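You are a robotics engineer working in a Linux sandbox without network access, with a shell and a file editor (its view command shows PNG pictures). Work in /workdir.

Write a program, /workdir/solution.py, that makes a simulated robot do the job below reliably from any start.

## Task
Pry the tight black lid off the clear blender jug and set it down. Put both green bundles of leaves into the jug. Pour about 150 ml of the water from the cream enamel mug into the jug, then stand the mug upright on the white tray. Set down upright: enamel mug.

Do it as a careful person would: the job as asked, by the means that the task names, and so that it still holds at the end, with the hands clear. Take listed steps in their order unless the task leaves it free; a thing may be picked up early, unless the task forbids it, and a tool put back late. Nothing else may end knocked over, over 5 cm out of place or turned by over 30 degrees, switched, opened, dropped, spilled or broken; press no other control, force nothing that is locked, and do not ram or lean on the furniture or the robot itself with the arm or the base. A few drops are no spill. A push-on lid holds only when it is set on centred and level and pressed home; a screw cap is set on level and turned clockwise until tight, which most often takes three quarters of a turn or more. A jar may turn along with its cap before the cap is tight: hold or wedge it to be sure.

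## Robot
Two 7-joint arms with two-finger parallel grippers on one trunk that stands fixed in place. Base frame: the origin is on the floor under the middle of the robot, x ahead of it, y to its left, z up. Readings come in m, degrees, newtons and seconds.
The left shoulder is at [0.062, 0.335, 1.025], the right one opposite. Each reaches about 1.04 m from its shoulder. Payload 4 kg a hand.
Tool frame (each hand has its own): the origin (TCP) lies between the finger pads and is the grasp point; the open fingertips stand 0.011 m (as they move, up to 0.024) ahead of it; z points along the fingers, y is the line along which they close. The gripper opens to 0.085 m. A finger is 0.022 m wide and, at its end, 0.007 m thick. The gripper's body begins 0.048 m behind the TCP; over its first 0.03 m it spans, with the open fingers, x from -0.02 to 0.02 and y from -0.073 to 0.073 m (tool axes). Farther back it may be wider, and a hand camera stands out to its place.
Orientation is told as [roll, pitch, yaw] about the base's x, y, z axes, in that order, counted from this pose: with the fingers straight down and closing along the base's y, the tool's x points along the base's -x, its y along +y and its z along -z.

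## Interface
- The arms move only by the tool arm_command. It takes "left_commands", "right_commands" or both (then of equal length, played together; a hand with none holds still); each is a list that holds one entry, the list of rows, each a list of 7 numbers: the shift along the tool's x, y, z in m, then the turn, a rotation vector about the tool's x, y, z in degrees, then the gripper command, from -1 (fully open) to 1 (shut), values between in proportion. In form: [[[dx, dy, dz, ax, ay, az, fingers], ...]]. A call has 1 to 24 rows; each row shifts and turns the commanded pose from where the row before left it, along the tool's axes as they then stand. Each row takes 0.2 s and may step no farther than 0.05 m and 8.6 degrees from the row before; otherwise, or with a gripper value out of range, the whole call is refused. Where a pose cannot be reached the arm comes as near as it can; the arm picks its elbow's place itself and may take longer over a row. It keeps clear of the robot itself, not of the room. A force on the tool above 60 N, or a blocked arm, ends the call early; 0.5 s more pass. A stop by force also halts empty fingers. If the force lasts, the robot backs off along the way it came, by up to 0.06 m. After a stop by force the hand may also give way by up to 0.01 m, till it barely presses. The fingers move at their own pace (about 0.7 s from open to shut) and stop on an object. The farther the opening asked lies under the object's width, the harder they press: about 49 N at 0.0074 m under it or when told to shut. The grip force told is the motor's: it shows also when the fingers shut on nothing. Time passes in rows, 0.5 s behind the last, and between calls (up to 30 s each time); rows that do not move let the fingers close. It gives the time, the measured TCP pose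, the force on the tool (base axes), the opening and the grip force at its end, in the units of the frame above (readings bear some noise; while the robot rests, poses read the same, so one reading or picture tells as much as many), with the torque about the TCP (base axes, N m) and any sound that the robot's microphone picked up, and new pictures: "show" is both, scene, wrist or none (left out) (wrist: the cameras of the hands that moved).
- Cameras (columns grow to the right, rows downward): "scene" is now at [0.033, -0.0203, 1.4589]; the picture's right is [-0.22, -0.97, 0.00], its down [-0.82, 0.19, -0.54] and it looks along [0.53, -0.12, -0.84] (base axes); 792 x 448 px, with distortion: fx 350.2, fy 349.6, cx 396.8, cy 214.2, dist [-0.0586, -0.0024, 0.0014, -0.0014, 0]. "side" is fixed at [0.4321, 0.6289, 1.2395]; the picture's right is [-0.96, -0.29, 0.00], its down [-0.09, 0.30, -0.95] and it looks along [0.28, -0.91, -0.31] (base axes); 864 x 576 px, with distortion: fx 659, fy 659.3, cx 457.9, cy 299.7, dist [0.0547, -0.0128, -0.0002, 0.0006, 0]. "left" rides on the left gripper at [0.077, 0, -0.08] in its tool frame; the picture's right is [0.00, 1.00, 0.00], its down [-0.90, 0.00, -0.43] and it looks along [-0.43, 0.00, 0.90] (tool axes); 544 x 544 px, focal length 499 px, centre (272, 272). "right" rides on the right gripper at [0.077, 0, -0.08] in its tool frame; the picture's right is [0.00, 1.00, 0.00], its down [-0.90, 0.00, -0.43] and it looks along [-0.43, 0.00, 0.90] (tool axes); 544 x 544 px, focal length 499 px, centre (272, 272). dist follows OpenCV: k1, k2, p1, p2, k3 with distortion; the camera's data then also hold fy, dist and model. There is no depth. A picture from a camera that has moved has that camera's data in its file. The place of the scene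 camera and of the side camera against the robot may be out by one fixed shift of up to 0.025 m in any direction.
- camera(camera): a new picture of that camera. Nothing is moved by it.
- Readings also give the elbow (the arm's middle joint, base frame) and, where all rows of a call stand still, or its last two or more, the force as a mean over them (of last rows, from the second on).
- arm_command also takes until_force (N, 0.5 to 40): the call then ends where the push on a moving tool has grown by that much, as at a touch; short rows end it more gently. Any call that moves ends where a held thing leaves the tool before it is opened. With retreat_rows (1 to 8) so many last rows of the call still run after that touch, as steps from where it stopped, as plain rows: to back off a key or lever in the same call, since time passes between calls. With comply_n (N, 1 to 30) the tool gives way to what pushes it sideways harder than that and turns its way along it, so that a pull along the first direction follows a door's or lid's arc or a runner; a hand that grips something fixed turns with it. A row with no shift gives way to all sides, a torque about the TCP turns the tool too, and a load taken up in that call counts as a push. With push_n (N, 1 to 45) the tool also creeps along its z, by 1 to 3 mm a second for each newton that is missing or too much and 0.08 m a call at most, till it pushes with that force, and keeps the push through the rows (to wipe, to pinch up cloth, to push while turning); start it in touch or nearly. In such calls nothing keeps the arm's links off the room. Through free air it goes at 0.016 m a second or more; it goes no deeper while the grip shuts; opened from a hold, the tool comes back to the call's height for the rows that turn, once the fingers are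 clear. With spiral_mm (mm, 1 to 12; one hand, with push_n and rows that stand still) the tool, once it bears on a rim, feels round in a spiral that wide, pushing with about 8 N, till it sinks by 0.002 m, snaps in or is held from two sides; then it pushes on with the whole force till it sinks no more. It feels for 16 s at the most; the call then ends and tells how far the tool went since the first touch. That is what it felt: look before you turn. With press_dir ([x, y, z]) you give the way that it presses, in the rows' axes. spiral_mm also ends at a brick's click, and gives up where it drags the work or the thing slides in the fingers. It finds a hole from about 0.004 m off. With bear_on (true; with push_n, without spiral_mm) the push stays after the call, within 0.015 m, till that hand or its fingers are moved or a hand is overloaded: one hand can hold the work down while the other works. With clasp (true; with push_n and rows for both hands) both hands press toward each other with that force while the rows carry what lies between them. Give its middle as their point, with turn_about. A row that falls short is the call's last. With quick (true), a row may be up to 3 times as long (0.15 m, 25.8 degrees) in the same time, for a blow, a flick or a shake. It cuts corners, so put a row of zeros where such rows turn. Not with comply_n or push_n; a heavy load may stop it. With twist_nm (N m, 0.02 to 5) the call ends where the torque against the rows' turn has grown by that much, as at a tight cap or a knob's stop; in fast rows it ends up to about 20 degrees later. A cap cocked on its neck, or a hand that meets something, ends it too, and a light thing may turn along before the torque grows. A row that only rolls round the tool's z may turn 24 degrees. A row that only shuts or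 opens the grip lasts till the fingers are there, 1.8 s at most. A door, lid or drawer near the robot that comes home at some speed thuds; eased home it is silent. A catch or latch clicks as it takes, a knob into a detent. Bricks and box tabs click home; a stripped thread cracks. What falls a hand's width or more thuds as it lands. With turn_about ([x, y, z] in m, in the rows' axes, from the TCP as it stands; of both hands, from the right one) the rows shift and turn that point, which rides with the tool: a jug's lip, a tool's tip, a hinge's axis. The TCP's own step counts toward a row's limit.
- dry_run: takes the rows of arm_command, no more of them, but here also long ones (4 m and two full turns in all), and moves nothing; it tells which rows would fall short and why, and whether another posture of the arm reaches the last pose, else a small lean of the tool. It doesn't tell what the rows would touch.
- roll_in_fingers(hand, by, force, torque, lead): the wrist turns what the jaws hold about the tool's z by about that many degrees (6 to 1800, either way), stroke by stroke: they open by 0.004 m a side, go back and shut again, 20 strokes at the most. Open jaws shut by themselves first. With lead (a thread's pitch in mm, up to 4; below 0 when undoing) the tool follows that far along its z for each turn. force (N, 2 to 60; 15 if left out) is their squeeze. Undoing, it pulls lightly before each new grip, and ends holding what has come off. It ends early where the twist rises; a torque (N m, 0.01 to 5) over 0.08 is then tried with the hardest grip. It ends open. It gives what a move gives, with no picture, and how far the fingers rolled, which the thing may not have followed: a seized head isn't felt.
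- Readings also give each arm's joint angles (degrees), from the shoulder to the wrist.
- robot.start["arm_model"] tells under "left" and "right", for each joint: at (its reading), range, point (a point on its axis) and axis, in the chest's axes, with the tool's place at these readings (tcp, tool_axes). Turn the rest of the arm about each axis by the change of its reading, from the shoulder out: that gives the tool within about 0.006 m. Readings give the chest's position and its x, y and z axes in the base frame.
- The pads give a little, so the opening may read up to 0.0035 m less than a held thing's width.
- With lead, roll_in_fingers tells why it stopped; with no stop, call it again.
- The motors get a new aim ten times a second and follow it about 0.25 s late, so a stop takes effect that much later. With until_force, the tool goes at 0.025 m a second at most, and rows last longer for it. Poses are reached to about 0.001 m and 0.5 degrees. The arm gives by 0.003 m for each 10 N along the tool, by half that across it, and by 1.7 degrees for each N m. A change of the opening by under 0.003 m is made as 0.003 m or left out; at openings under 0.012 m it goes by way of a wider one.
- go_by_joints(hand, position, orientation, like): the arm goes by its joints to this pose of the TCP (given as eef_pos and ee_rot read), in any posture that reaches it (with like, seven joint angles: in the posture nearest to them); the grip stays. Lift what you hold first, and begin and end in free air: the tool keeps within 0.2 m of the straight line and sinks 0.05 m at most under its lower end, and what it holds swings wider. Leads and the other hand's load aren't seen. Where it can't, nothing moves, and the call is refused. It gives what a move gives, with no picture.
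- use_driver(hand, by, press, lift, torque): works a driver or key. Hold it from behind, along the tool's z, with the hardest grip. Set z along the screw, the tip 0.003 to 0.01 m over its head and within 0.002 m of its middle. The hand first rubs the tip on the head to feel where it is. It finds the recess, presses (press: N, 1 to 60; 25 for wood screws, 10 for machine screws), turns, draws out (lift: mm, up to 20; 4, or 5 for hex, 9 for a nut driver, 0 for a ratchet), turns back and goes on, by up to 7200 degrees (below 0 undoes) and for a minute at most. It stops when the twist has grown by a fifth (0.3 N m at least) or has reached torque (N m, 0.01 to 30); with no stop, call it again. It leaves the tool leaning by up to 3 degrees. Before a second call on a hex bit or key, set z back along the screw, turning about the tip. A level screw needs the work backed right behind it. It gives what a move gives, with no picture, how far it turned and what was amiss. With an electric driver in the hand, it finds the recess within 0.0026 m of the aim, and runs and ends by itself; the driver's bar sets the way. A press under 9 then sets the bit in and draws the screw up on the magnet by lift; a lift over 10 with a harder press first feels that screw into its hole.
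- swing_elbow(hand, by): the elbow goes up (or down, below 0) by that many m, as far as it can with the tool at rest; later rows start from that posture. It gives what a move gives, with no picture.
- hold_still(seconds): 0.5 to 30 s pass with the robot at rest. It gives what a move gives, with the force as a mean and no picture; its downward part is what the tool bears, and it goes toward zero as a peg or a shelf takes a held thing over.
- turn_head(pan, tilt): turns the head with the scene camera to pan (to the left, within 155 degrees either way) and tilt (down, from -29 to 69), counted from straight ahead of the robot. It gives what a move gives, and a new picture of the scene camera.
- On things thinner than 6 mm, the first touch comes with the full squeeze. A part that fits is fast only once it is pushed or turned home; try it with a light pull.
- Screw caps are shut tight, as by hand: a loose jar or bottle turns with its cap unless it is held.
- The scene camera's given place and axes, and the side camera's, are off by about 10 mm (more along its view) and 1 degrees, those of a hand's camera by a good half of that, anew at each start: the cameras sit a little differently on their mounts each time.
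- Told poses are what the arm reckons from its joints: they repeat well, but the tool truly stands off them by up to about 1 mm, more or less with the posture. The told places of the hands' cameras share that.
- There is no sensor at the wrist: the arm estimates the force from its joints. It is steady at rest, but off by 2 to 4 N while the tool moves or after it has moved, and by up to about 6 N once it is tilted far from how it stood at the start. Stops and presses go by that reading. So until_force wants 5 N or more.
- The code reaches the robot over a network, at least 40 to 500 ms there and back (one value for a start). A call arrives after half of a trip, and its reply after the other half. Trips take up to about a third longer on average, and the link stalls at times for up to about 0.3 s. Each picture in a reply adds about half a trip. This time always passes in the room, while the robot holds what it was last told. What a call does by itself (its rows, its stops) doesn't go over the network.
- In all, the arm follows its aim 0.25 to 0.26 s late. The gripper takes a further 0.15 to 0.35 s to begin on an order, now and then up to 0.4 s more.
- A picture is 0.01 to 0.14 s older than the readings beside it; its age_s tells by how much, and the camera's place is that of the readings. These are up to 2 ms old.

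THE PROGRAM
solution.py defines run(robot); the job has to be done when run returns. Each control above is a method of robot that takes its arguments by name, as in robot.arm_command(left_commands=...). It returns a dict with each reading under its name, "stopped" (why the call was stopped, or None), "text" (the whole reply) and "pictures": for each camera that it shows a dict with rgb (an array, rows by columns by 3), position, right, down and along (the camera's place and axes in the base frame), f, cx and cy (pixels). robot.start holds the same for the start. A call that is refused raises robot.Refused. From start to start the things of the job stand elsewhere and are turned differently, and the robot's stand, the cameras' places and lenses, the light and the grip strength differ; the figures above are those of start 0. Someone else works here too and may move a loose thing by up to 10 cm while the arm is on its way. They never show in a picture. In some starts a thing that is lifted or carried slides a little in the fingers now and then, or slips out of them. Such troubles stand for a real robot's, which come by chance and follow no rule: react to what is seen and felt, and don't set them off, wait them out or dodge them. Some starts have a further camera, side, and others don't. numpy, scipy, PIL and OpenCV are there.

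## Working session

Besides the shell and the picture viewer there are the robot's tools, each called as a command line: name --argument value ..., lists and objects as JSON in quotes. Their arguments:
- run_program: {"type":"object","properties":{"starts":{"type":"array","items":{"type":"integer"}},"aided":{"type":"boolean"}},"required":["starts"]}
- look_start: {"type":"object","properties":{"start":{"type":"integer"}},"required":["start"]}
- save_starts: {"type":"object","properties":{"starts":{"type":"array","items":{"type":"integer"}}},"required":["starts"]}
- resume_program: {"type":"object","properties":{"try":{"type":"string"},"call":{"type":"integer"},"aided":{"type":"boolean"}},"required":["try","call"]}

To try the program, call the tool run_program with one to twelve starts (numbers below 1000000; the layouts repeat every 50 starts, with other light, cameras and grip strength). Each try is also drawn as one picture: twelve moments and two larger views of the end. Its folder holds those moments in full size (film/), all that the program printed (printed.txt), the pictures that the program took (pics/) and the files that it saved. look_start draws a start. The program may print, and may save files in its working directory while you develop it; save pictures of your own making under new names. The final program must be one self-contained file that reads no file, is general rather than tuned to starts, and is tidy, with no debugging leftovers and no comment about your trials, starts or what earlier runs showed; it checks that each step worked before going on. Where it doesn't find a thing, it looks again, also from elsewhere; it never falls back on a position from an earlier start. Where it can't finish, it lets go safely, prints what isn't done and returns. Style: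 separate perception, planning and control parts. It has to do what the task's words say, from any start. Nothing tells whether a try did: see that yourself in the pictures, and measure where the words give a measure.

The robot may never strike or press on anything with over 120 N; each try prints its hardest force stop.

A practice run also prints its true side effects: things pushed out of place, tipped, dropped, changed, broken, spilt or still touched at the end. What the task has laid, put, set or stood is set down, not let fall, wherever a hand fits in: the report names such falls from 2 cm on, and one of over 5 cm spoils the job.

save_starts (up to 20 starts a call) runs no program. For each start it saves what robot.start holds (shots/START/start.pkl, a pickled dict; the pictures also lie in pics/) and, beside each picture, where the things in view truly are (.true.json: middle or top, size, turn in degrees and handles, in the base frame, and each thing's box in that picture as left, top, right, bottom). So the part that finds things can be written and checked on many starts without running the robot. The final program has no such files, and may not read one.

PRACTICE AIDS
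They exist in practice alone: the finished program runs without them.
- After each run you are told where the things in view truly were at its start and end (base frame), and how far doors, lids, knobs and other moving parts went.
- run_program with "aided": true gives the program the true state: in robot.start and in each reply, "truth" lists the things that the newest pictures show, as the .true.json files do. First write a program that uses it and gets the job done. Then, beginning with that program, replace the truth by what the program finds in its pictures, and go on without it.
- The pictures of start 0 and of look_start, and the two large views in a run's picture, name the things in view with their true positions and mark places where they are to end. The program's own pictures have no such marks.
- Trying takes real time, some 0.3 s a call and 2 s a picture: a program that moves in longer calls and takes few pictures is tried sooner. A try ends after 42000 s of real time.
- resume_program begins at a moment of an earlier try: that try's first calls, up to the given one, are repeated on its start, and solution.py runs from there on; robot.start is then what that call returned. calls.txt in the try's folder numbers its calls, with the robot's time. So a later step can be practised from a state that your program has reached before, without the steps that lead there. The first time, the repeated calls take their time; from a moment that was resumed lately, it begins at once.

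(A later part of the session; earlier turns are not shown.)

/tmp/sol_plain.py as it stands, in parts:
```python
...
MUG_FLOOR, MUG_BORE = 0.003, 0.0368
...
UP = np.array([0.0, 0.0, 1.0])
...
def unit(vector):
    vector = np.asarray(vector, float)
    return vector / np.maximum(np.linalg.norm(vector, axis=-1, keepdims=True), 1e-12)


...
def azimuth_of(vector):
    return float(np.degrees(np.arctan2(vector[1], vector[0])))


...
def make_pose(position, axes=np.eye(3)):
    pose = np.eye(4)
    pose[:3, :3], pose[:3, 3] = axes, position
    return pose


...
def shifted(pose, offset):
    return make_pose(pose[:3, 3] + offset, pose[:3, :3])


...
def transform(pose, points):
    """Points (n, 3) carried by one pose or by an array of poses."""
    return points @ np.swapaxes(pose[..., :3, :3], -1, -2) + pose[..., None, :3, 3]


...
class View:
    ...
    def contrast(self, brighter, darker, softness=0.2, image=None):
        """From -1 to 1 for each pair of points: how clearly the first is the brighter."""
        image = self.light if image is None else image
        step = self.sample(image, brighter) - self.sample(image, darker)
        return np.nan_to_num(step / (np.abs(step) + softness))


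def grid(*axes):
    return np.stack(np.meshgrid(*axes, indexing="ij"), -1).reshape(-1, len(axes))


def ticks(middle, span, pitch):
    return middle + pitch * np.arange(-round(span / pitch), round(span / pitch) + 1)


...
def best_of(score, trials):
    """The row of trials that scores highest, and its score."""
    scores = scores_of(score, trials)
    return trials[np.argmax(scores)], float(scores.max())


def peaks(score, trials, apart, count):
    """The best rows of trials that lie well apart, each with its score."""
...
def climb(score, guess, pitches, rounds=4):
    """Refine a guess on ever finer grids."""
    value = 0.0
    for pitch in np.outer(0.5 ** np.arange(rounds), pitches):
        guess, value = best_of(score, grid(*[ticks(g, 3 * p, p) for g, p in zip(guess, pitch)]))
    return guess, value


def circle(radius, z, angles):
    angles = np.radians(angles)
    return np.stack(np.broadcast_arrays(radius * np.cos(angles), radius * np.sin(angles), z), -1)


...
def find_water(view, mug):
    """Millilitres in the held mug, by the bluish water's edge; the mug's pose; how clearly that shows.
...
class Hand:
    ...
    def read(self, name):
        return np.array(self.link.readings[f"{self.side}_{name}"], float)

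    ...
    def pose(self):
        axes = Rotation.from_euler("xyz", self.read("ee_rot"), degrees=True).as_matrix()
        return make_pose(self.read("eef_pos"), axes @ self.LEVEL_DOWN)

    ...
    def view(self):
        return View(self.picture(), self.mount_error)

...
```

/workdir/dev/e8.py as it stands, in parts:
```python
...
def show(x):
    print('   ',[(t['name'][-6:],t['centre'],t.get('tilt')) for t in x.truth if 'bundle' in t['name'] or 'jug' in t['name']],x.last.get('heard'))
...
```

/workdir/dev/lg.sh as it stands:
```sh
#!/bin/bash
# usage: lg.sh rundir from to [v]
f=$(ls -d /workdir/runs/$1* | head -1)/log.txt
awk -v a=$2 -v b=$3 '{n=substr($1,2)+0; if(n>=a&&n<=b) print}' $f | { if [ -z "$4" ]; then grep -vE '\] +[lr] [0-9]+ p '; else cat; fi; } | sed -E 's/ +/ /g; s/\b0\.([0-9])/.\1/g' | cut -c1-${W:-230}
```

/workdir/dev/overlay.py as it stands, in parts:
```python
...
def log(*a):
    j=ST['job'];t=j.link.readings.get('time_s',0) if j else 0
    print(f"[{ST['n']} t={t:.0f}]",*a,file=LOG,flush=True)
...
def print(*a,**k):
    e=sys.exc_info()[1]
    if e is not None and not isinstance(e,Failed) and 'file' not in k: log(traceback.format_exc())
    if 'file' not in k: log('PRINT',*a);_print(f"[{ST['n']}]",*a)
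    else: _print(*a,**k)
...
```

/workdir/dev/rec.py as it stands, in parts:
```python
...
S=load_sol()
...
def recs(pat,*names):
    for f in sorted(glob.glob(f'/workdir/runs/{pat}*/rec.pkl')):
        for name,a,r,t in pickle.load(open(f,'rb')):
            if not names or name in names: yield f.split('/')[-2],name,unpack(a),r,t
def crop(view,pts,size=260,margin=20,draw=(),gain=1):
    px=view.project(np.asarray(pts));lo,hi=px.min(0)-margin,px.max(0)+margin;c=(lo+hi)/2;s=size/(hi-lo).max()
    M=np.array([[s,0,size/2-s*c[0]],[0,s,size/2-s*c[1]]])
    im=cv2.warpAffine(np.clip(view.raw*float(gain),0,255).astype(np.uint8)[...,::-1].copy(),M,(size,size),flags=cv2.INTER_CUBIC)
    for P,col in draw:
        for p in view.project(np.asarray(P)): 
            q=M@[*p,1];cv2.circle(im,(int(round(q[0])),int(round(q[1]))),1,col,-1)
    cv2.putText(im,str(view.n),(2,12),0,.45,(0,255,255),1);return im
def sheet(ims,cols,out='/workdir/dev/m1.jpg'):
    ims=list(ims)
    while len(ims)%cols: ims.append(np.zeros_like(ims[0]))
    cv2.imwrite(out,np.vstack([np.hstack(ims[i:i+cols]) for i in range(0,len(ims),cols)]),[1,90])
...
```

View /workdir/dev/m1.jpg

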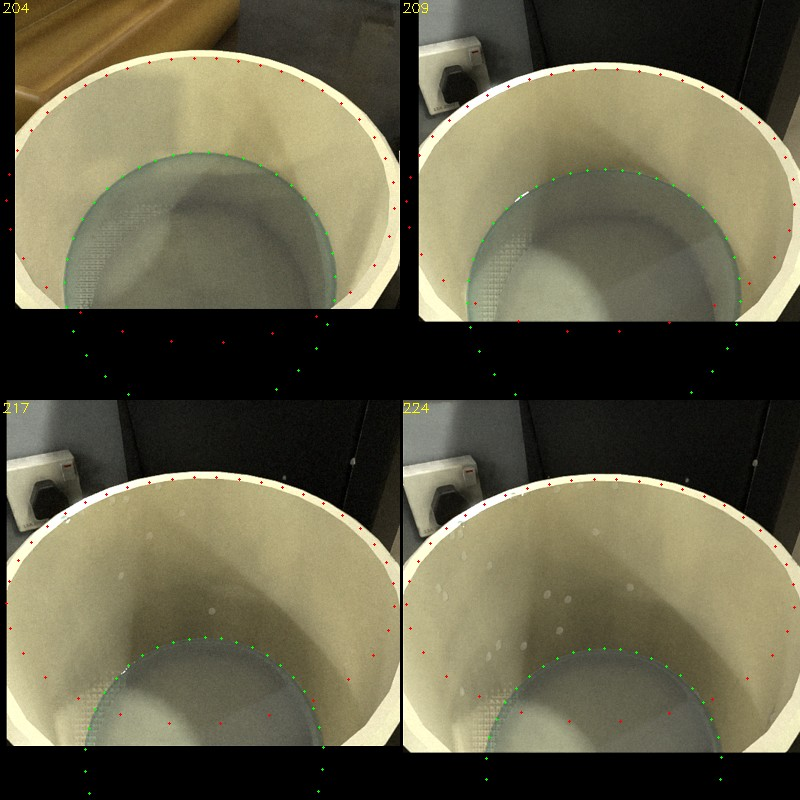

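```bash
cd /workdir; cat > dev/wt6.py <<'EOF'
import sys;sys.path.insert(0,'/workdir/dev')
from rec import *
ims=[]
def lipfit(view,expected,span=.014):
    MUG=S.MUG;bead,angles,axes=MUG.wall/2,np.arange(0,360,5),expected[:3,:3]
    line=S.transform(expected,S.circle(MUG.rim_r-bead,MUG.height-bead,angles))
    outward=S.unit(np.cross(line-view.eye,S.circle(1,0,angles+90)@axes.T))
    def score(spread):
        def f(slides):
            lip=line+(slides@axes.T)[:,None]
            outer,inner=(view.contrast(lip+(bead-spread)*side,lip+(bead+spread)*side,0.1) for side in (outward,-outward))
            return (np.abs(outer.reshape(len(slides),12,-1).mean(axis=2)).mean(axis=1)+inner.mean(axis=1))/2
        return f
    res=[]
    for g,c0 in S.peaks(score(.0014),S.grid(*[S.ticks(0,span,.001)]*2,S.ticks(-.004,.02,.001)),.003,5):
        for sp in(.0008,.0004): g,c=S.climb(score(sp),g,[sp/2,sp/2,sp],2)
        res.append((c,c0,g))
    return sorted(res,key=lambda r:-r[0])
for run,name,a,r,t in recs(sys.argv[1],'fit_held_mug'):
    v,mug=a;print(v.n,'f',v.focal,'found',(mug[:3,:3].T@(r[0]-mug)[:3,3]*1000).round(1),r[1], 'eye in mug',(np.linalg.inv(mug)@v.pose)[:3,3])
    res=lipfit(v,mug)
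    for c,c0,g in res[:3]: print('   %.2f %.2f'%(c,c0),(g*1000).round(1))
    m=S.shifted(mug,mug[:3,:3]@res[0][2]);ml,m2,cw=S.find_water(v,m);print('   ml',ml,cw,np.degrees(np.arccos(m2[2,2])))
    rim=S.transform(m,S.circle(.0385,.0885,np.arange(0,360,10)))
    ims.append(crop(v,rim,400,8,[(rim,(0,0,255))],min(200/np.percentile(v.raw,95),2.5)))
sheet(ims[:4],2)
EOF
python3 dev/wt6.py 046_start63;  W=250 bash dev/lg.sh 046_start63 0 12 | grep -iE "mount|calib"; W=250 bash dev/lg.sh 046_start63 196 205 v
```

```text
204 f [499.3 499.3] found [ 1.3 -1.1  0.6] 0.35155558586120605 eye in mug [-0.0533 -0.007   0.1426]
   0.38 0.52 [-0.7 -0.7  1.8]
   0.38 0.46 [-0.7 -0.7  1.8]
   0.34 0.52 [ 2.5 -0.5  0.2]
   ml 194.8547459320428 0.6659567982082566 0.1586590645983218
209 f [499.3 499.3] found [2.8 0.9 1.2] 0.40916410088539124 eye in mug [-0.0562 -0.0065  0.1386]
   0.41 0.54 [3.3 0.9 1. ]
   0.41 0.56 [3.8 1.  0.8]
   0.40 0.55 [12.2  1.2 -3. ]
   ml 194.8547459320428 0.6628769374201563 1.752211251313371
217 f [499.3 499.3] found [ 4.4 -0.1 -0.8] 0.446257621049881 eye in mug [-0.0601 -0.0078  0.1359]
   0.45 0.59 [ 6.5  0.3 -1.6]
   0.45 0.61 [ 4.4 -0.1 -0.8]
   0.45 0.59 [ 4.4 -0.1 -0.8]
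   ml 71.47510331131701 0.5650484860202074 2.111459058556531
224 f [499.3 499.3] found [ 0.9  0.4 -0.4] 0.4232824742794037 eye in mug [-0.0655 -0.0074  0.1355]
   0.45 0.58 [ 4.5  0.8 -1.6]
   0.44 0.61 [ 3.8  0.9 -1.4]
   0.44 0.56 [ 6.9  0.9 -2.6]
   ml 58.71169200572469 0.5489419072343509 2.626458693718112
[197 t=478] travel [left, the mug] -> plan c=3.47 [P(.517,.132,.839 x@24 z@24/15), P(.592,.166,.817 x@24 z@24/15)] q=[ 60. 60. 0. 119. -84. -75. 0.] None cpu .6
[198 t=478] find_rim [view198, MUG, [.595 .1669 .76 ]] -> [[.5991 .1705 .76 ], .7552]
[199 t=479] l 1 p [.5215 .1368 .8385] F [-.1, .3, .7] open .0850 gap .0853 .1 
[200 t=484] l 18 p [.5961 .1698 .8167] F [-1.6, 1.3, 2.2] open .0850 gap .0853 .1 
[201 t=486] l 1 p [.5958 .1699 .8171] F [-1.4, 2.0, 3.1] open .0720 gap .0791 40.9 
[202 t=488] TRUTH enamel cup [ .611 .175 .825 17. 0. ]
[202 t=488] l 5 p [.596 .1699 .837 ] F [-1.6, 2.2, -3.3] open .0720 gap .0791 40.8 
[204 t=491] fit_held_mug [view204, P(.599,.170,.780 x@18 z@25/-90)] -> [P(.601,.170,.780 x@18 z@25/-90), .3516]
[204 t=491] find_water [view204, P(.601,.170,.780 x@18 z@25/-90)] -> [200.8, P(.596,.168,.780 x@18 z@23/-87), .5444]
[204 t=491] measure_water [] -> 200.8 cpu .2
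[204 t=491] reach pour plan c=2.00 [P(.596,.169,.837 x@24 z@24/15), P(.596,.169,1.041 x@24 z@24/15), P(.568,-.363,1.041 x@-29 z@-30/12), P(.558,-.366,1.053 x@1 z@-37/28), P(.557,-.366,1.028 x@6 z@-52/41), P(.566,-.364,1.026 x@7 z@-78/46)] q=[ 52. 61.
[205 t=499] TRUTH enamel cup [.604 .022 1.029 2. 1. ]
[205 t=499] l 24 p [.5882 .0207 1.0409] F [-.7, 1.3, -2.7] open .0720 gap .0791 40.8 
```

View /workdir/dev/m1.jpg

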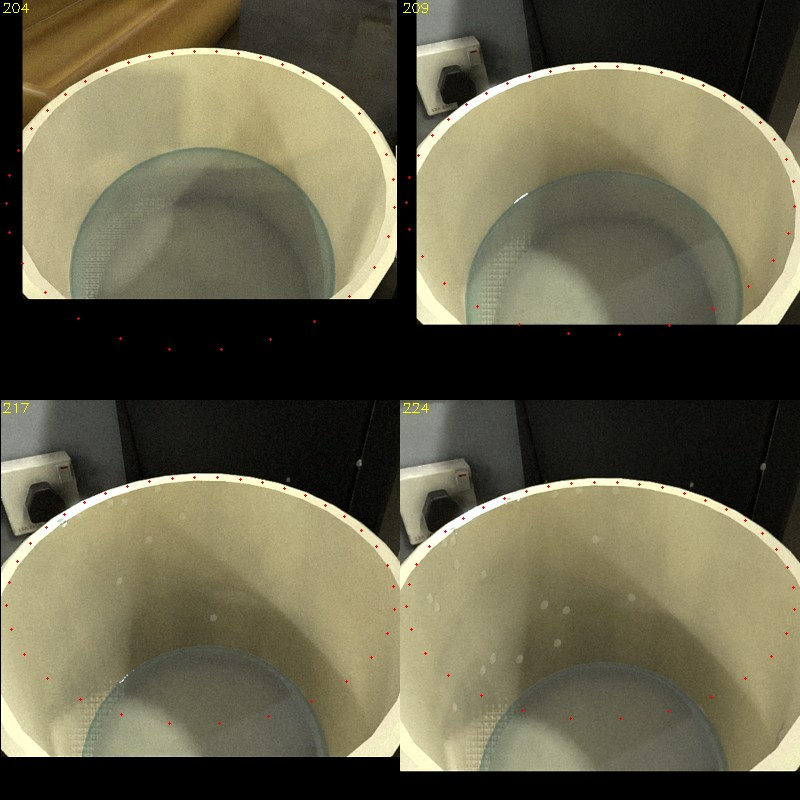

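```bash
cd /workdir; cat > dev/joint.py <<'EOF'
def home_in(score, guess, spans, rounds=14, count=500):
    """Refine a guess of many values by drawing trials ever closer about the best ones."""
    random, spread = np.random.default_rng(0), np.diag(np.square(spans))
    for _ in range(rounds):
        trials = random.multivariate_normal(guess, spread, count)
        best = trials[np.argsort(score(trials))[-count // 10:]]
        guess, spread = best.mean(axis=0), (best - guess).T @ (best - guess) / len(best)
    return guess, float(score(guess[None])[0])


def read_held_mug(view, expected):
    """The held mug's pose, the millilitres in it, and how clearly its lip and the water's edge show.

    The rounded lip is brighter than the mug's inside, and stands out stretch by stretch from the
    background; the water is bluish. A trial is the lip's shift, the mug's swing between the fingers,
    its lean aside and the water's level."""
    bead, top, across = MUG.wall / 2, transform(expected, MUG.height * UP[None])[0], view.pose[:3, 0]
    turn_axes, axes = np.array([across, unit(np.cross(UP, across))]), expected[:3, :3]
    blueness = np.log(view.rgb[..., 2] / view.rgb[..., 0])
    far_side = circle(1, 0, azimuth_of(top - view.eye) + np.arange(-135, 136, 3))
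    ring = circle(MUG.rim_r - bead, -bead, np.arange(0, 360, 5))
    outward = unit(np.cross(top + ring @ axes.T - view.eye, np.cross(UP, ring) @ axes.T))

    def turned(trials):
        return Rotation.from_rotvec(trials[:, 3:5] @ turn_axes, degrees=True).as_matrix() @ axes

    def lip(spread, trials):
        line = top + trials[:, None, :3] + ring @ np.swapaxes(turned(trials), 1, 2)
        outer, inner = (view.contrast(line + (bead - spread) * side, line + (bead + spread) * side, 0.1)
                        for side in (outward, -outward))
        return (np.abs(outer.reshape(len(trials), 12, -1).mean(axis=2)).mean(axis=1) + inner.mean(axis=1)) / 2

    def water(spread, trials):
        middles = (top + trials[:, :3] - (MUG.height - trials[:, 5:]) * turned(trials)[:, :, 2])[:, None]
        return view.contrast(middles + (MUG_BORE - spread) * far_side, middles + (MUG_BORE + spread) * far_side,
                             0.04, blueness).mean(axis=1)

    def both(spread, trials):
        return lip(spread, trials) + water(spread, trials) - 0.004 * np.abs(trials[:, 3:5]).sum(axis=1)

    def rough(swing):
        shifts = grid(*[ticks(0, 0.012, 0.0015)] * 2, ticks(-0.008, 0.016, 0.002), [swing], [0], [0])
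        shift = best_of(partial(lip, 0.0014), shifts)[0][:3]
        guess, _ = best_of(partial(water, 0.0012), grid(*shift[:, None], ticks(swing, 4, 1), ticks(0, 4, 1),
                                                        np.arange(0, MUG.height - 0.01, 0.0015)))
        return home_in(partial(both, 0.0008), guess, [0.0008] * 3 + [1, 0.5, 0.001])

    guess, _ = max(map(rough, ticks(0, 12, 6)), key=lambda fit: fit[1])
    fit = home_in(partial(both, 0.0004), guess, [0.0003] * 3 + [0.4, 0.2, 0.0004])[0][None]
    axes = turned(fit)[0]
    return (make_pose(top + fit[0, :3] - MUG.height * axes[:, 2], axes),
            1e6 * np.pi * MUG_BORE ** 2 * (fit[0, 5] - MUG_FLOOR), 0, 0, fit)
EOF
sed -i 's/^    axes = turned(fit)\[0\]$/    clear = lip(0.0004, fit)[0], water(0.0004, fit)[0]\n    axes = turned(fit)[0]/; s/MUG_FLOOR), 0, 0, fit)/MUG_FLOOR), *clear, fit)/' dev/joint.py
cat > dev/wt7.py <<'EOF'
import sys;sys.path.insert(0,'/workdir/dev')
from rec import *
import time
exec(open('/workdir/dev/joint.py').read(),S.__dict__)
ims=[];last=None
for pat in sys.argv[1].split(','):
  for run,name,a,r,t in recs(pat,'fit_held_mug'):
    v,mug=a;k=[k for k in t if 'enamel' in k];m=t[k[0]] if k else np.zeros(5)
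    if run!=last or mug[2,3]<0.8: H=np.linalg.inv(v.pose)@mug
    last=run;exp=v.pose@H;t0=time.time()
    mug,ml,c,cw,fit=S.read_held_mug(v,exp);H=np.linalg.inv(v.pose)@mug
    mid=S.transform(mug,np.array([[.014,0,.045]]))[0]
    print(run[4:],v.n,'%.0fml tilt %.1f/%.0f c%.2f/%.2f'%(ml,np.degrees(np.arccos(mug[2,2])),m[4],c,cw),'d',(1000*(mid-m[:3])).round(0),'%.1fs'%(time.time()-t0))
    rim=S.transform(mug,S.circle(.0385,.0885,np.arange(0,360,10)));lev=S.transform(mug,np.array([[0,0,.003+ml/4254]]))+S.circle(.0368,0,np.arange(0,360,10))
    ims.append(crop(v,rim,400,8,[(rim,(0,0,255)),(lev,(0,255,0))],min(200/np.percentile(v.raw,95),2.5)))
sheet(ims[:4],2)
EOF
OMP_NUM_THREADS=1 python3 dev/wt7.py 046_start63,046_start5,046_start6[0124-9] > /tmp/a.txt & OMP_NUM_THREADS=1 python3 dev/wt7.py 050 > /tmp/b.txt; wait; cat /tmp/a.txt /tmp/b.txt
```

```text
start63 204 195ml tilt 0.4/0 c0.40/0.67 d [ 2. -1.  1.] 1.7s
start63 209 194ml tilt 0.8/4 c0.39/0.67 d [ 1. -3.  2.] 1.6s
start63 217 66ml tilt 1.0/5 c0.47/0.56 d [ 5. -4.  0.] 1.9s
start63 224 52ml tilt 1.4/6 c0.46/0.54 d [ 5. -4. -1.] 2.1s
start50 197 201ml tilt 0.7/1 c0.59/0.78 d [-0. -0.  1.] 1.9s
start50 201 200ml tilt 0.3/1 c0.54/0.77 d [-0.  0.  2.] 1.5s
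start50 209 61ml tilt 12.0/11 c0.57/0.71 d [-1.  1.  1.] 1.5s
start50 217 46ml tilt 6.5/6 c0.49/0.75 d [0. 1. 1.] 1.6s
start50 225 36ml tilt 4.9/5 c0.50/0.74 d [0. 1. 2.] 1.6s
start50 260 34ml tilt 0.7/0 c0.56/0.75 d [-0. -1.  1.] 1.5s
start54 176 191ml tilt 1.3/0 c0.52/0.76 d [ 1. -2.  1.] 1.6s
start54 181 191ml tilt 0.9/0 c0.61/0.74 d [ 2. -2.  1.] 1.6s
start54 189 47ml tilt 1.1/1 c0.61/0.66 d [ 2. -1.  1.] 1.6s
start57 181 199ml tilt 0.0/0 c0.43/0.57 d [2. 0. 3.] 1.7s
start57 186 197ml tilt 2.3/0 c0.47/0.57 d [ 2. -3.  3.] 1.7s
start57 194 56ml tilt 1.4/0 c0.47/0.46 d [ 3. -3.  3.] 1.6s
start58 199 197ml tilt 0.3/0 c0.68/0.57 d [ 1.  2. -0.] 1.6s
start58 233 185ml tilt 0.8/1 c0.64/0.62 d [-0.  2. -0.] 1.8s
start58 238 185ml tilt 0.1/0 c0.66/0.64 d [0. 3. 1.] 1.5s
start58 246 51ml tilt 2.4/2 c0.67/0.58 d [-2.  3.  1.] 1.7s
start59 154 194ml tilt 0.4/0 c0.58/0.62 d [0. 1. 0.] 1.6s
start59 159 193ml tilt 1.1/1 c0.64/0.62 d [ 2.  3. -0.] 1.7s
start59 167 48ml tilt 0.2/0 c0.64/0.51 d [ 2.  2. -0.] 1.8s
start60 176 199ml tilt 0.2/0 c0.65/0.62 d [-1.  0.  0.] 1.7s
start60 181 198ml tilt 0.5/1 c0.67/0.61 d [-0.  1.  1.] 1.6s
start60 189 59ml tilt 0.1/0 c0.67/0.50 d [0. 2. 1.] 1.7s
start61 157 199ml tilt 0.7/0 c0.64/0.61 d [-0. -0.  1.] 1.6s
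start61 162 196ml tilt 0.2/1 c0.63/0.63 d [0. 2. 2.] 1.7s
start61 170 55ml tilt 1.3/2 c0.64/0.53 d [-1.  1.  2.] 1.6s
start62 168 197ml tilt 0.6/0 c0.69/0.57 d [-0. -1.  2.] 1.6s
start62 173 194ml tilt 1.5/0 c0.68/0.57 d [ 1. -1.  2.] 1.6s
start62 181 52ml tilt 0.7/1 c0.70/0.46 d [ 0. -1.  2.] 1.5s
start64 209 200ml tilt 0.6/0 c0.56/0.63 d [ 2. -2.  2.] 1.5s
start64 239 200ml tilt 0.9/0 c0.56/0.63 d [-1. -3.  1.] 1.7s
start64 243 200ml tilt 0.4/1 c0.54/0.64 d [ 2. -1.  2.] 1.6s
start64 255 49ml tilt 0.3/1 c0.55/0.54 d [ 1. -2.  2.] 1.7s
start66 221 198ml tilt 0.0/0 c0.75/0.58 d [ 1.  2. -0.] 1.7s
start66 225 199ml tilt 0.7/1 c0.78/0.52 d [ 2.  1. -0.] 1.6s
start66 233 51ml tilt 0.2/0 c0.78/0.43 d [ 2.  2. -1.] 1.8s
start67 184 194ml tilt 0.1/0 c0.53/0.69 d [-1. -4.  0.] 1.6s
start67 189 194ml tilt 2.0/0 c0.53/0.67 d [-1. -4.  0.] 1.5s
start67 197 50ml tilt 0.6/1 c0.54/0.62 d [ 0. -4.  0.] 1.7s
start100 177 195ml tilt 0.2/0 c0.48/0.54 d [ 1. -1. -0.] 1.7s
start100 181 195ml tilt 0.6/0 c0.44/0.62 d [-0. -1.  0.] 1.7s
start100 188 52ml tilt 0.3/1 c0.44/0.61 d [-1. -2.  0.] 1.6s
start117 166 200ml tilt 0.2/0 c0.62/0.73 d [ 2. -1.  0.] 1.7s
start117 171 208ml tilt 1.0/4 c0.46/0.73 d [ 1. -3.  0.] 1.5s
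start117 209 200ml tilt 0.3/0 c0.61/0.73 d [ 2. -0.  0.] 1.6s
start117 214 200ml tilt 0.5/1 c0.62/0.74 d [ 1. -3. -0.] 1.7s
start117 221 57ml tilt 0.9/1 c0.62/0.66 d [ 1. -5.  1.] 1.6s
start70 164 197ml tilt 0.3/1 c0.47/0.73 d [-3.  0. -0.] 1.7s
start70 168 198ml tilt 0.9/2 c0.58/0.74 d [-3.  1. -1.] 1.6s
start70 175 59ml tilt 1.1/1 c0.58/0.68 d [-2.  0. -1.] 1.7s
start70 181 45ml tilt 0.1/0 c0.59/0.69 d [-2.  1. -2.] 1.6s
start72 173 203ml tilt 0.6/0 c0.67/0.59 d [-1.  1. -1.] 1.7s
start72 178 202ml tilt 1.2/1 c0.68/0.61 d [ 0.  2. -0.] 1.7s
start72 185 61ml tilt 1.3/1 c0.69/0.46 d [-0.  2. -0.] 1.6s
start73 172 197ml tilt 0.8/0 c0.48/0.65 d [ 0.  2. -1.] 1.5s
start73 177 198ml tilt 2.2/3 c0.46/0.67 d [-1. -0.  1.] 1.6s
start73 184 61ml tilt 3.5/4 c0.46/0.58 d [-1.  0.  1.] 1.5s
start73 191 50ml tilt 0.3/1 c0.47/0.58 d [-0.  1.  1.] 1.6s
start74 166 193ml tilt 0.2/0 c0.60/0.77 d [ 2. -1.  1.] 1.7s
start74 171 192ml tilt 0.3/0 c0.66/0.77 d [ 2. -1. -1.] 1.6s
start74 178 47ml tilt 0.8/1 c0.66/0.68 d [ 3. -0. -0.] 1.7s
start75 221 193ml tilt 0.7/0 c0.54/0.69 d [ 2. -1.  0.] 1.6s
start75 226 193ml tilt 0.5/2 c0.52/0.68 d [3. 0. 0.] 1.6s
start75 233 57ml tilt 0.9/2 c0.52/0.62 d [ 2. -1. -1.] 1.6s
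start76 190 200ml tilt 0.5/0 c0.51/0.61 d [-1.  2.  2.] 1.6s
start76 195 199ml tilt 0.5/0 c0.68/0.64 d [ 3. -0.  4.] 1.8s
start76 202 54ml tilt 1.4/1 c0.66/0.54 d [ 3. -2.  3.] 1.7s
start77 196 200ml tilt 0.3/0 c0.71/0.60 d [ 2.  2. -0.] 1.5s
start77 200 201ml tilt 3.4/4 c0.60/0.65 d [1. 2. 0.] 1.8s
start77 207 57ml tilt 0.9/1 c0.59/0.54 d [ 2.  1. -0.] 1.9s
start78 175 200ml tilt 0.9/0 c0.59/0.62 d [1. 0. 2.] 1.7s
start78 180 202ml tilt 0.2/1 c0.60/0.60 d [ 2. -2.  2.] 1.6s
start78 191 57ml tilt 1.3/1 c0.59/0.48 d [ 2. -1.  1.] 1.6s
start79 237 195ml tilt 0.6/0 c0.74/0.55 d [ 3.  0. -0.] 1.6s
start79 242 195ml tilt 5.4/7 c0.76/0.65 d [ 3. -3.  1.] 1.7s
start79 249 59ml tilt 11.6/13 c0.62/0.66 d [ 3. -2.  1.] 1.7s
start79 256 43ml tilt 9.9/11 c0.62/0.66 d [ 3. -2.  1.] 1.7s
```

```bash
cd /workdir; cat > dev/wt8.py <<'EOF'
import sys;sys.path.insert(0,'/workdir/dev')
from rec import *
exec(open('/workdir/dev/joint.py').read(),S.__dict__)
ims=[]
for spec in sys.argv[1].split(','):
  pat,n=spec.split(':')
  for run,name,a,r,t in recs(pat,'fit_held_mug'):
    v,exp=a
    if v.n!=int(n): continue
    mug,ml,c,cw,fit=S.read_held_mug(v,exp);ml0,m0,c0=S.find_water(v,r[0]);print(run,n,ml,cw,fit,'old',ml0,c0)
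    ring=lambda m,ml:S.transform(m,np.array([[0,0,.003+ml/4254]]))+S.circle(.0368,0,np.arange(0,360,15))
    ims.append(crop(v,ring(mug,ml),420,14,[(ring(mug,ml),(0,255,0)),(ring(m0,ml0),(0,0,255)),(ring(mug,0),(255,0,0))],min(250/np.percentile(v.raw,90),3.5)))
    bl=np.log(v.rgb[...,2]/v.rgb[...,0]);raw=v.raw;v.raw=cv2.applyColorMap(np.uint8(np.clip((bl-np.median(bl[200:400,100:450])+.15)*450,0,255)),cv2.COLORMAP_JET)[...,::-1]
    ims.append(crop(v,ring(mug,ml),420,14,[(ring(mug,ml),(255,255,255)),(ring(m0,ml0),(0,0,0))],1))
sheet(ims,2)
EOF
python3 dev/wt8.py 046_start62:181,050_start78:191
```

```text
046_start62 181 50.809640545732066 0.4591714 [[ 0.0002  0.0001 -0.0004 -0.4701 -0.0414  0.0149]] old 39.14112800381646 0.4439969810089303
050_start78 191 56.09883616645406 0.4760066 [[ 0.0002  0.0004 -0.0001 -0.9931 -0.3987  0.0162]] old 50.2027511353298 0.4748382964057922
```

View /workdir/dev/m1.jpg

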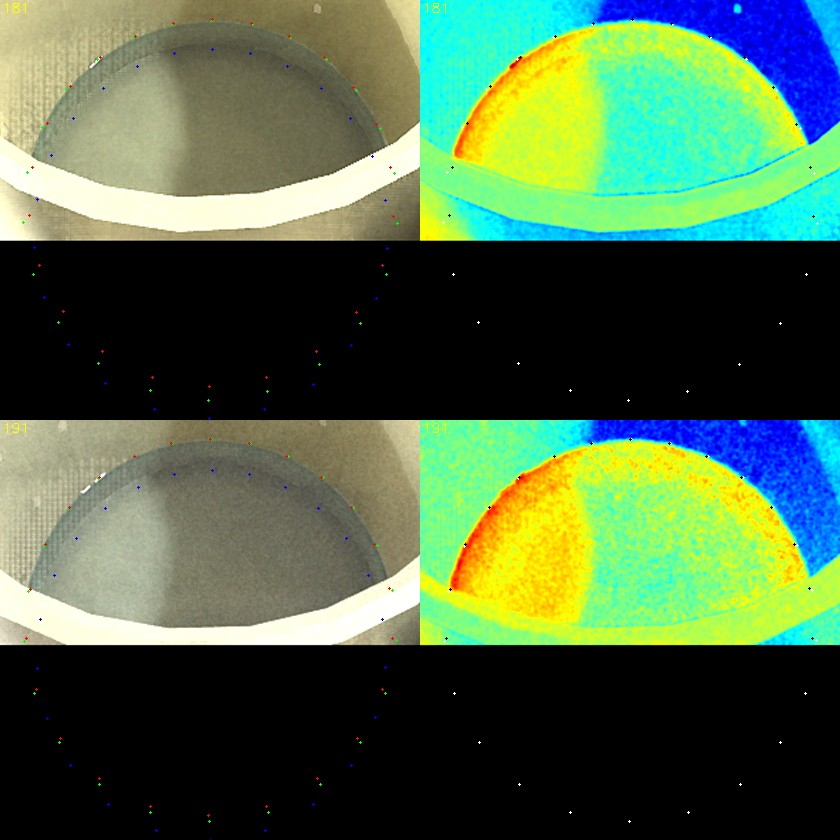

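```bash
cd /workdir; ls; wc -l src/*.py; cat dev/joint.py; cat dev/sub.py; cat build.sh
```

```text
__pycache__
build.sh
dev
pics
runs
shots
solution.py
src
start0
    84 src/a_head.py
    94 src/b_geom.py
   413 src/c_perc.py
   308 src/d_plan.py
   463 src/e_task.py
   218 src/f_ctrl.py
   300 src/g_base.py
   484 src/h_job.py
  2364 total
def home_in(score, guess, spans, rounds=14, count=500):
    """Refine a guess of many values by drawing trials ever closer about the best ones."""
    random, spread = np.random.default_rng(0), np.diag(np.square(spans))
    for _ in range(rounds):
        trials = random.multivariate_normal(guess, spread, count)
        best = trials[np.argsort(score(trials))[-count // 10:]]
        guess, spread = best.mean(axis=0), (best - guess).T @ (best - guess) / len(best)
    return guess, float(score(guess[None])[0])


def read_held_mug(view, expected):
    """The held mug's pose, the millilitres in it, and how clearly its lip and the water's edge show.

    The rounded lip is brighter than the mug's inside, and stands out stretch by stretch from the
    background; the water is bluish. A trial is the lip's shift, the mug's swing between the fingers,
    its lean aside and the water's level."""
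    bead, top, across = MUG.wall / 2, transform(expected, MUG.height * UP[None])[0], view.pose[:3, 0]
    turn_axes, axes = np.array([across, unit(np.cross(UP, across))]), expected[:3, :3]
    blueness = np.log(view.rgb[..., 2] / view.rgb[..., 0])
    far_side = circle(1, 0, azimuth_of(top - view.eye) + np.arange(-135, 136, 3))
    ring = circle(MUG.rim_r - bead, -bead, np.arange(0, 360, 5))
    outward = unit(np.cross(top + ring @ axes.T - view.eye, np.cross(UP, ring) @ axes.T))

    def turned(trials):
        return Rotation.from_rotvec(trials[:, 3:5] @ turn_axes, degrees=True).as_matrix() @ axes

    def lip(spread, trials):
        line = top + trials[:, None, :3] + ring @ np.swapaxes(turned(trials), 1, 2)
        outer, inner = (view.contrast(line + (bead - spread) * side, line + (bead + spread) * side, 0.1)
                        for side in (outward, -outward))
        return (np.abs(outer.reshape(len(trials), 12, -1).mean(axis=2)).mean(axis=1) + inner.mean(axis=1)) / 2

    def water(spread, trials):
        middles = (top + trials[:, :3] - (MUG.height - trials[:, 5:]) * turned(trials)[:, :, 2])[:, None]
        return view.contrast(middles + (MUG_BORE - spread) * far_side, middles + (MUG_BORE + spread) * far_side,
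                             0.04, blueness).mean(axis=1)

    def both(spread, trials):
        return lip(spread, trials) + water(spread, trials) - 0.004 * np.abs(trials[:, 3:5]).sum(axis=1)

    def rough(swing):
        shifts = grid(*[ticks(0, 0.012, 0.0015)] * 2, ticks(-0.008, 0.016, 0.002), [swing], [0], [0])
        shift = best_of(partial(lip, 0.0014), shifts)[0][:3]
        guess, _ = best_of(partial(water, 0.0012), grid(*shift[:, None], ticks(swing, 4, 1), ticks(0, 4, 1),
                                                        np.arange(0, MUG.height - 0.01, 0.0015)))
        return home_in(partial(both, 0.0008), guess, [0.0008] * 3 + [1, 0.5, 0.001])

    guess, _ = max(map(rough, ticks(0, 12, 6)), key=lambda fit: fit[1])
    fit = home_in(partial(both, 0.0004), guess, [0.0003] * 3 + [0.4, 0.2, 0.0004])[0][None]
    clear = lip(0.0004, fit)[0], water(0.0004, fit)[0]
    axes = turned(fit)[0]
    return (make_pose(top + fit[0, :3] - MUG.height * axes[:, 2], axes),
            1e6 * np.pi * MUG_BORE ** 2 * (fit[0, 5] - MUG_FLOOR), *clear, fit)
def sub(p,a,b):
    s=open(p).read();assert s.count(a)==1,(p,a,s.count(a));open(p,'w').write(s.replace(a,b))
def cut(p,a,b,new):
    s=open(p).read();i=s.index(a);j=s.index(b,i);open(p,'w').write(s[:i]+new+s[j:])
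A,B,C,D,E,F,G,H=['/workdir/src/'+n+'.py' for n in('a_head','b_geom','c_perc','d_plan','e_task','f_ctrl','g_base','h_job')]
M='/workdir/dev/mock.py'
#!/bin/bash
cd /workdir; cat src/[a-z]_*.py "$@" > solution.py; python3 -m py_compile solution.py && wc -l solution.py
```

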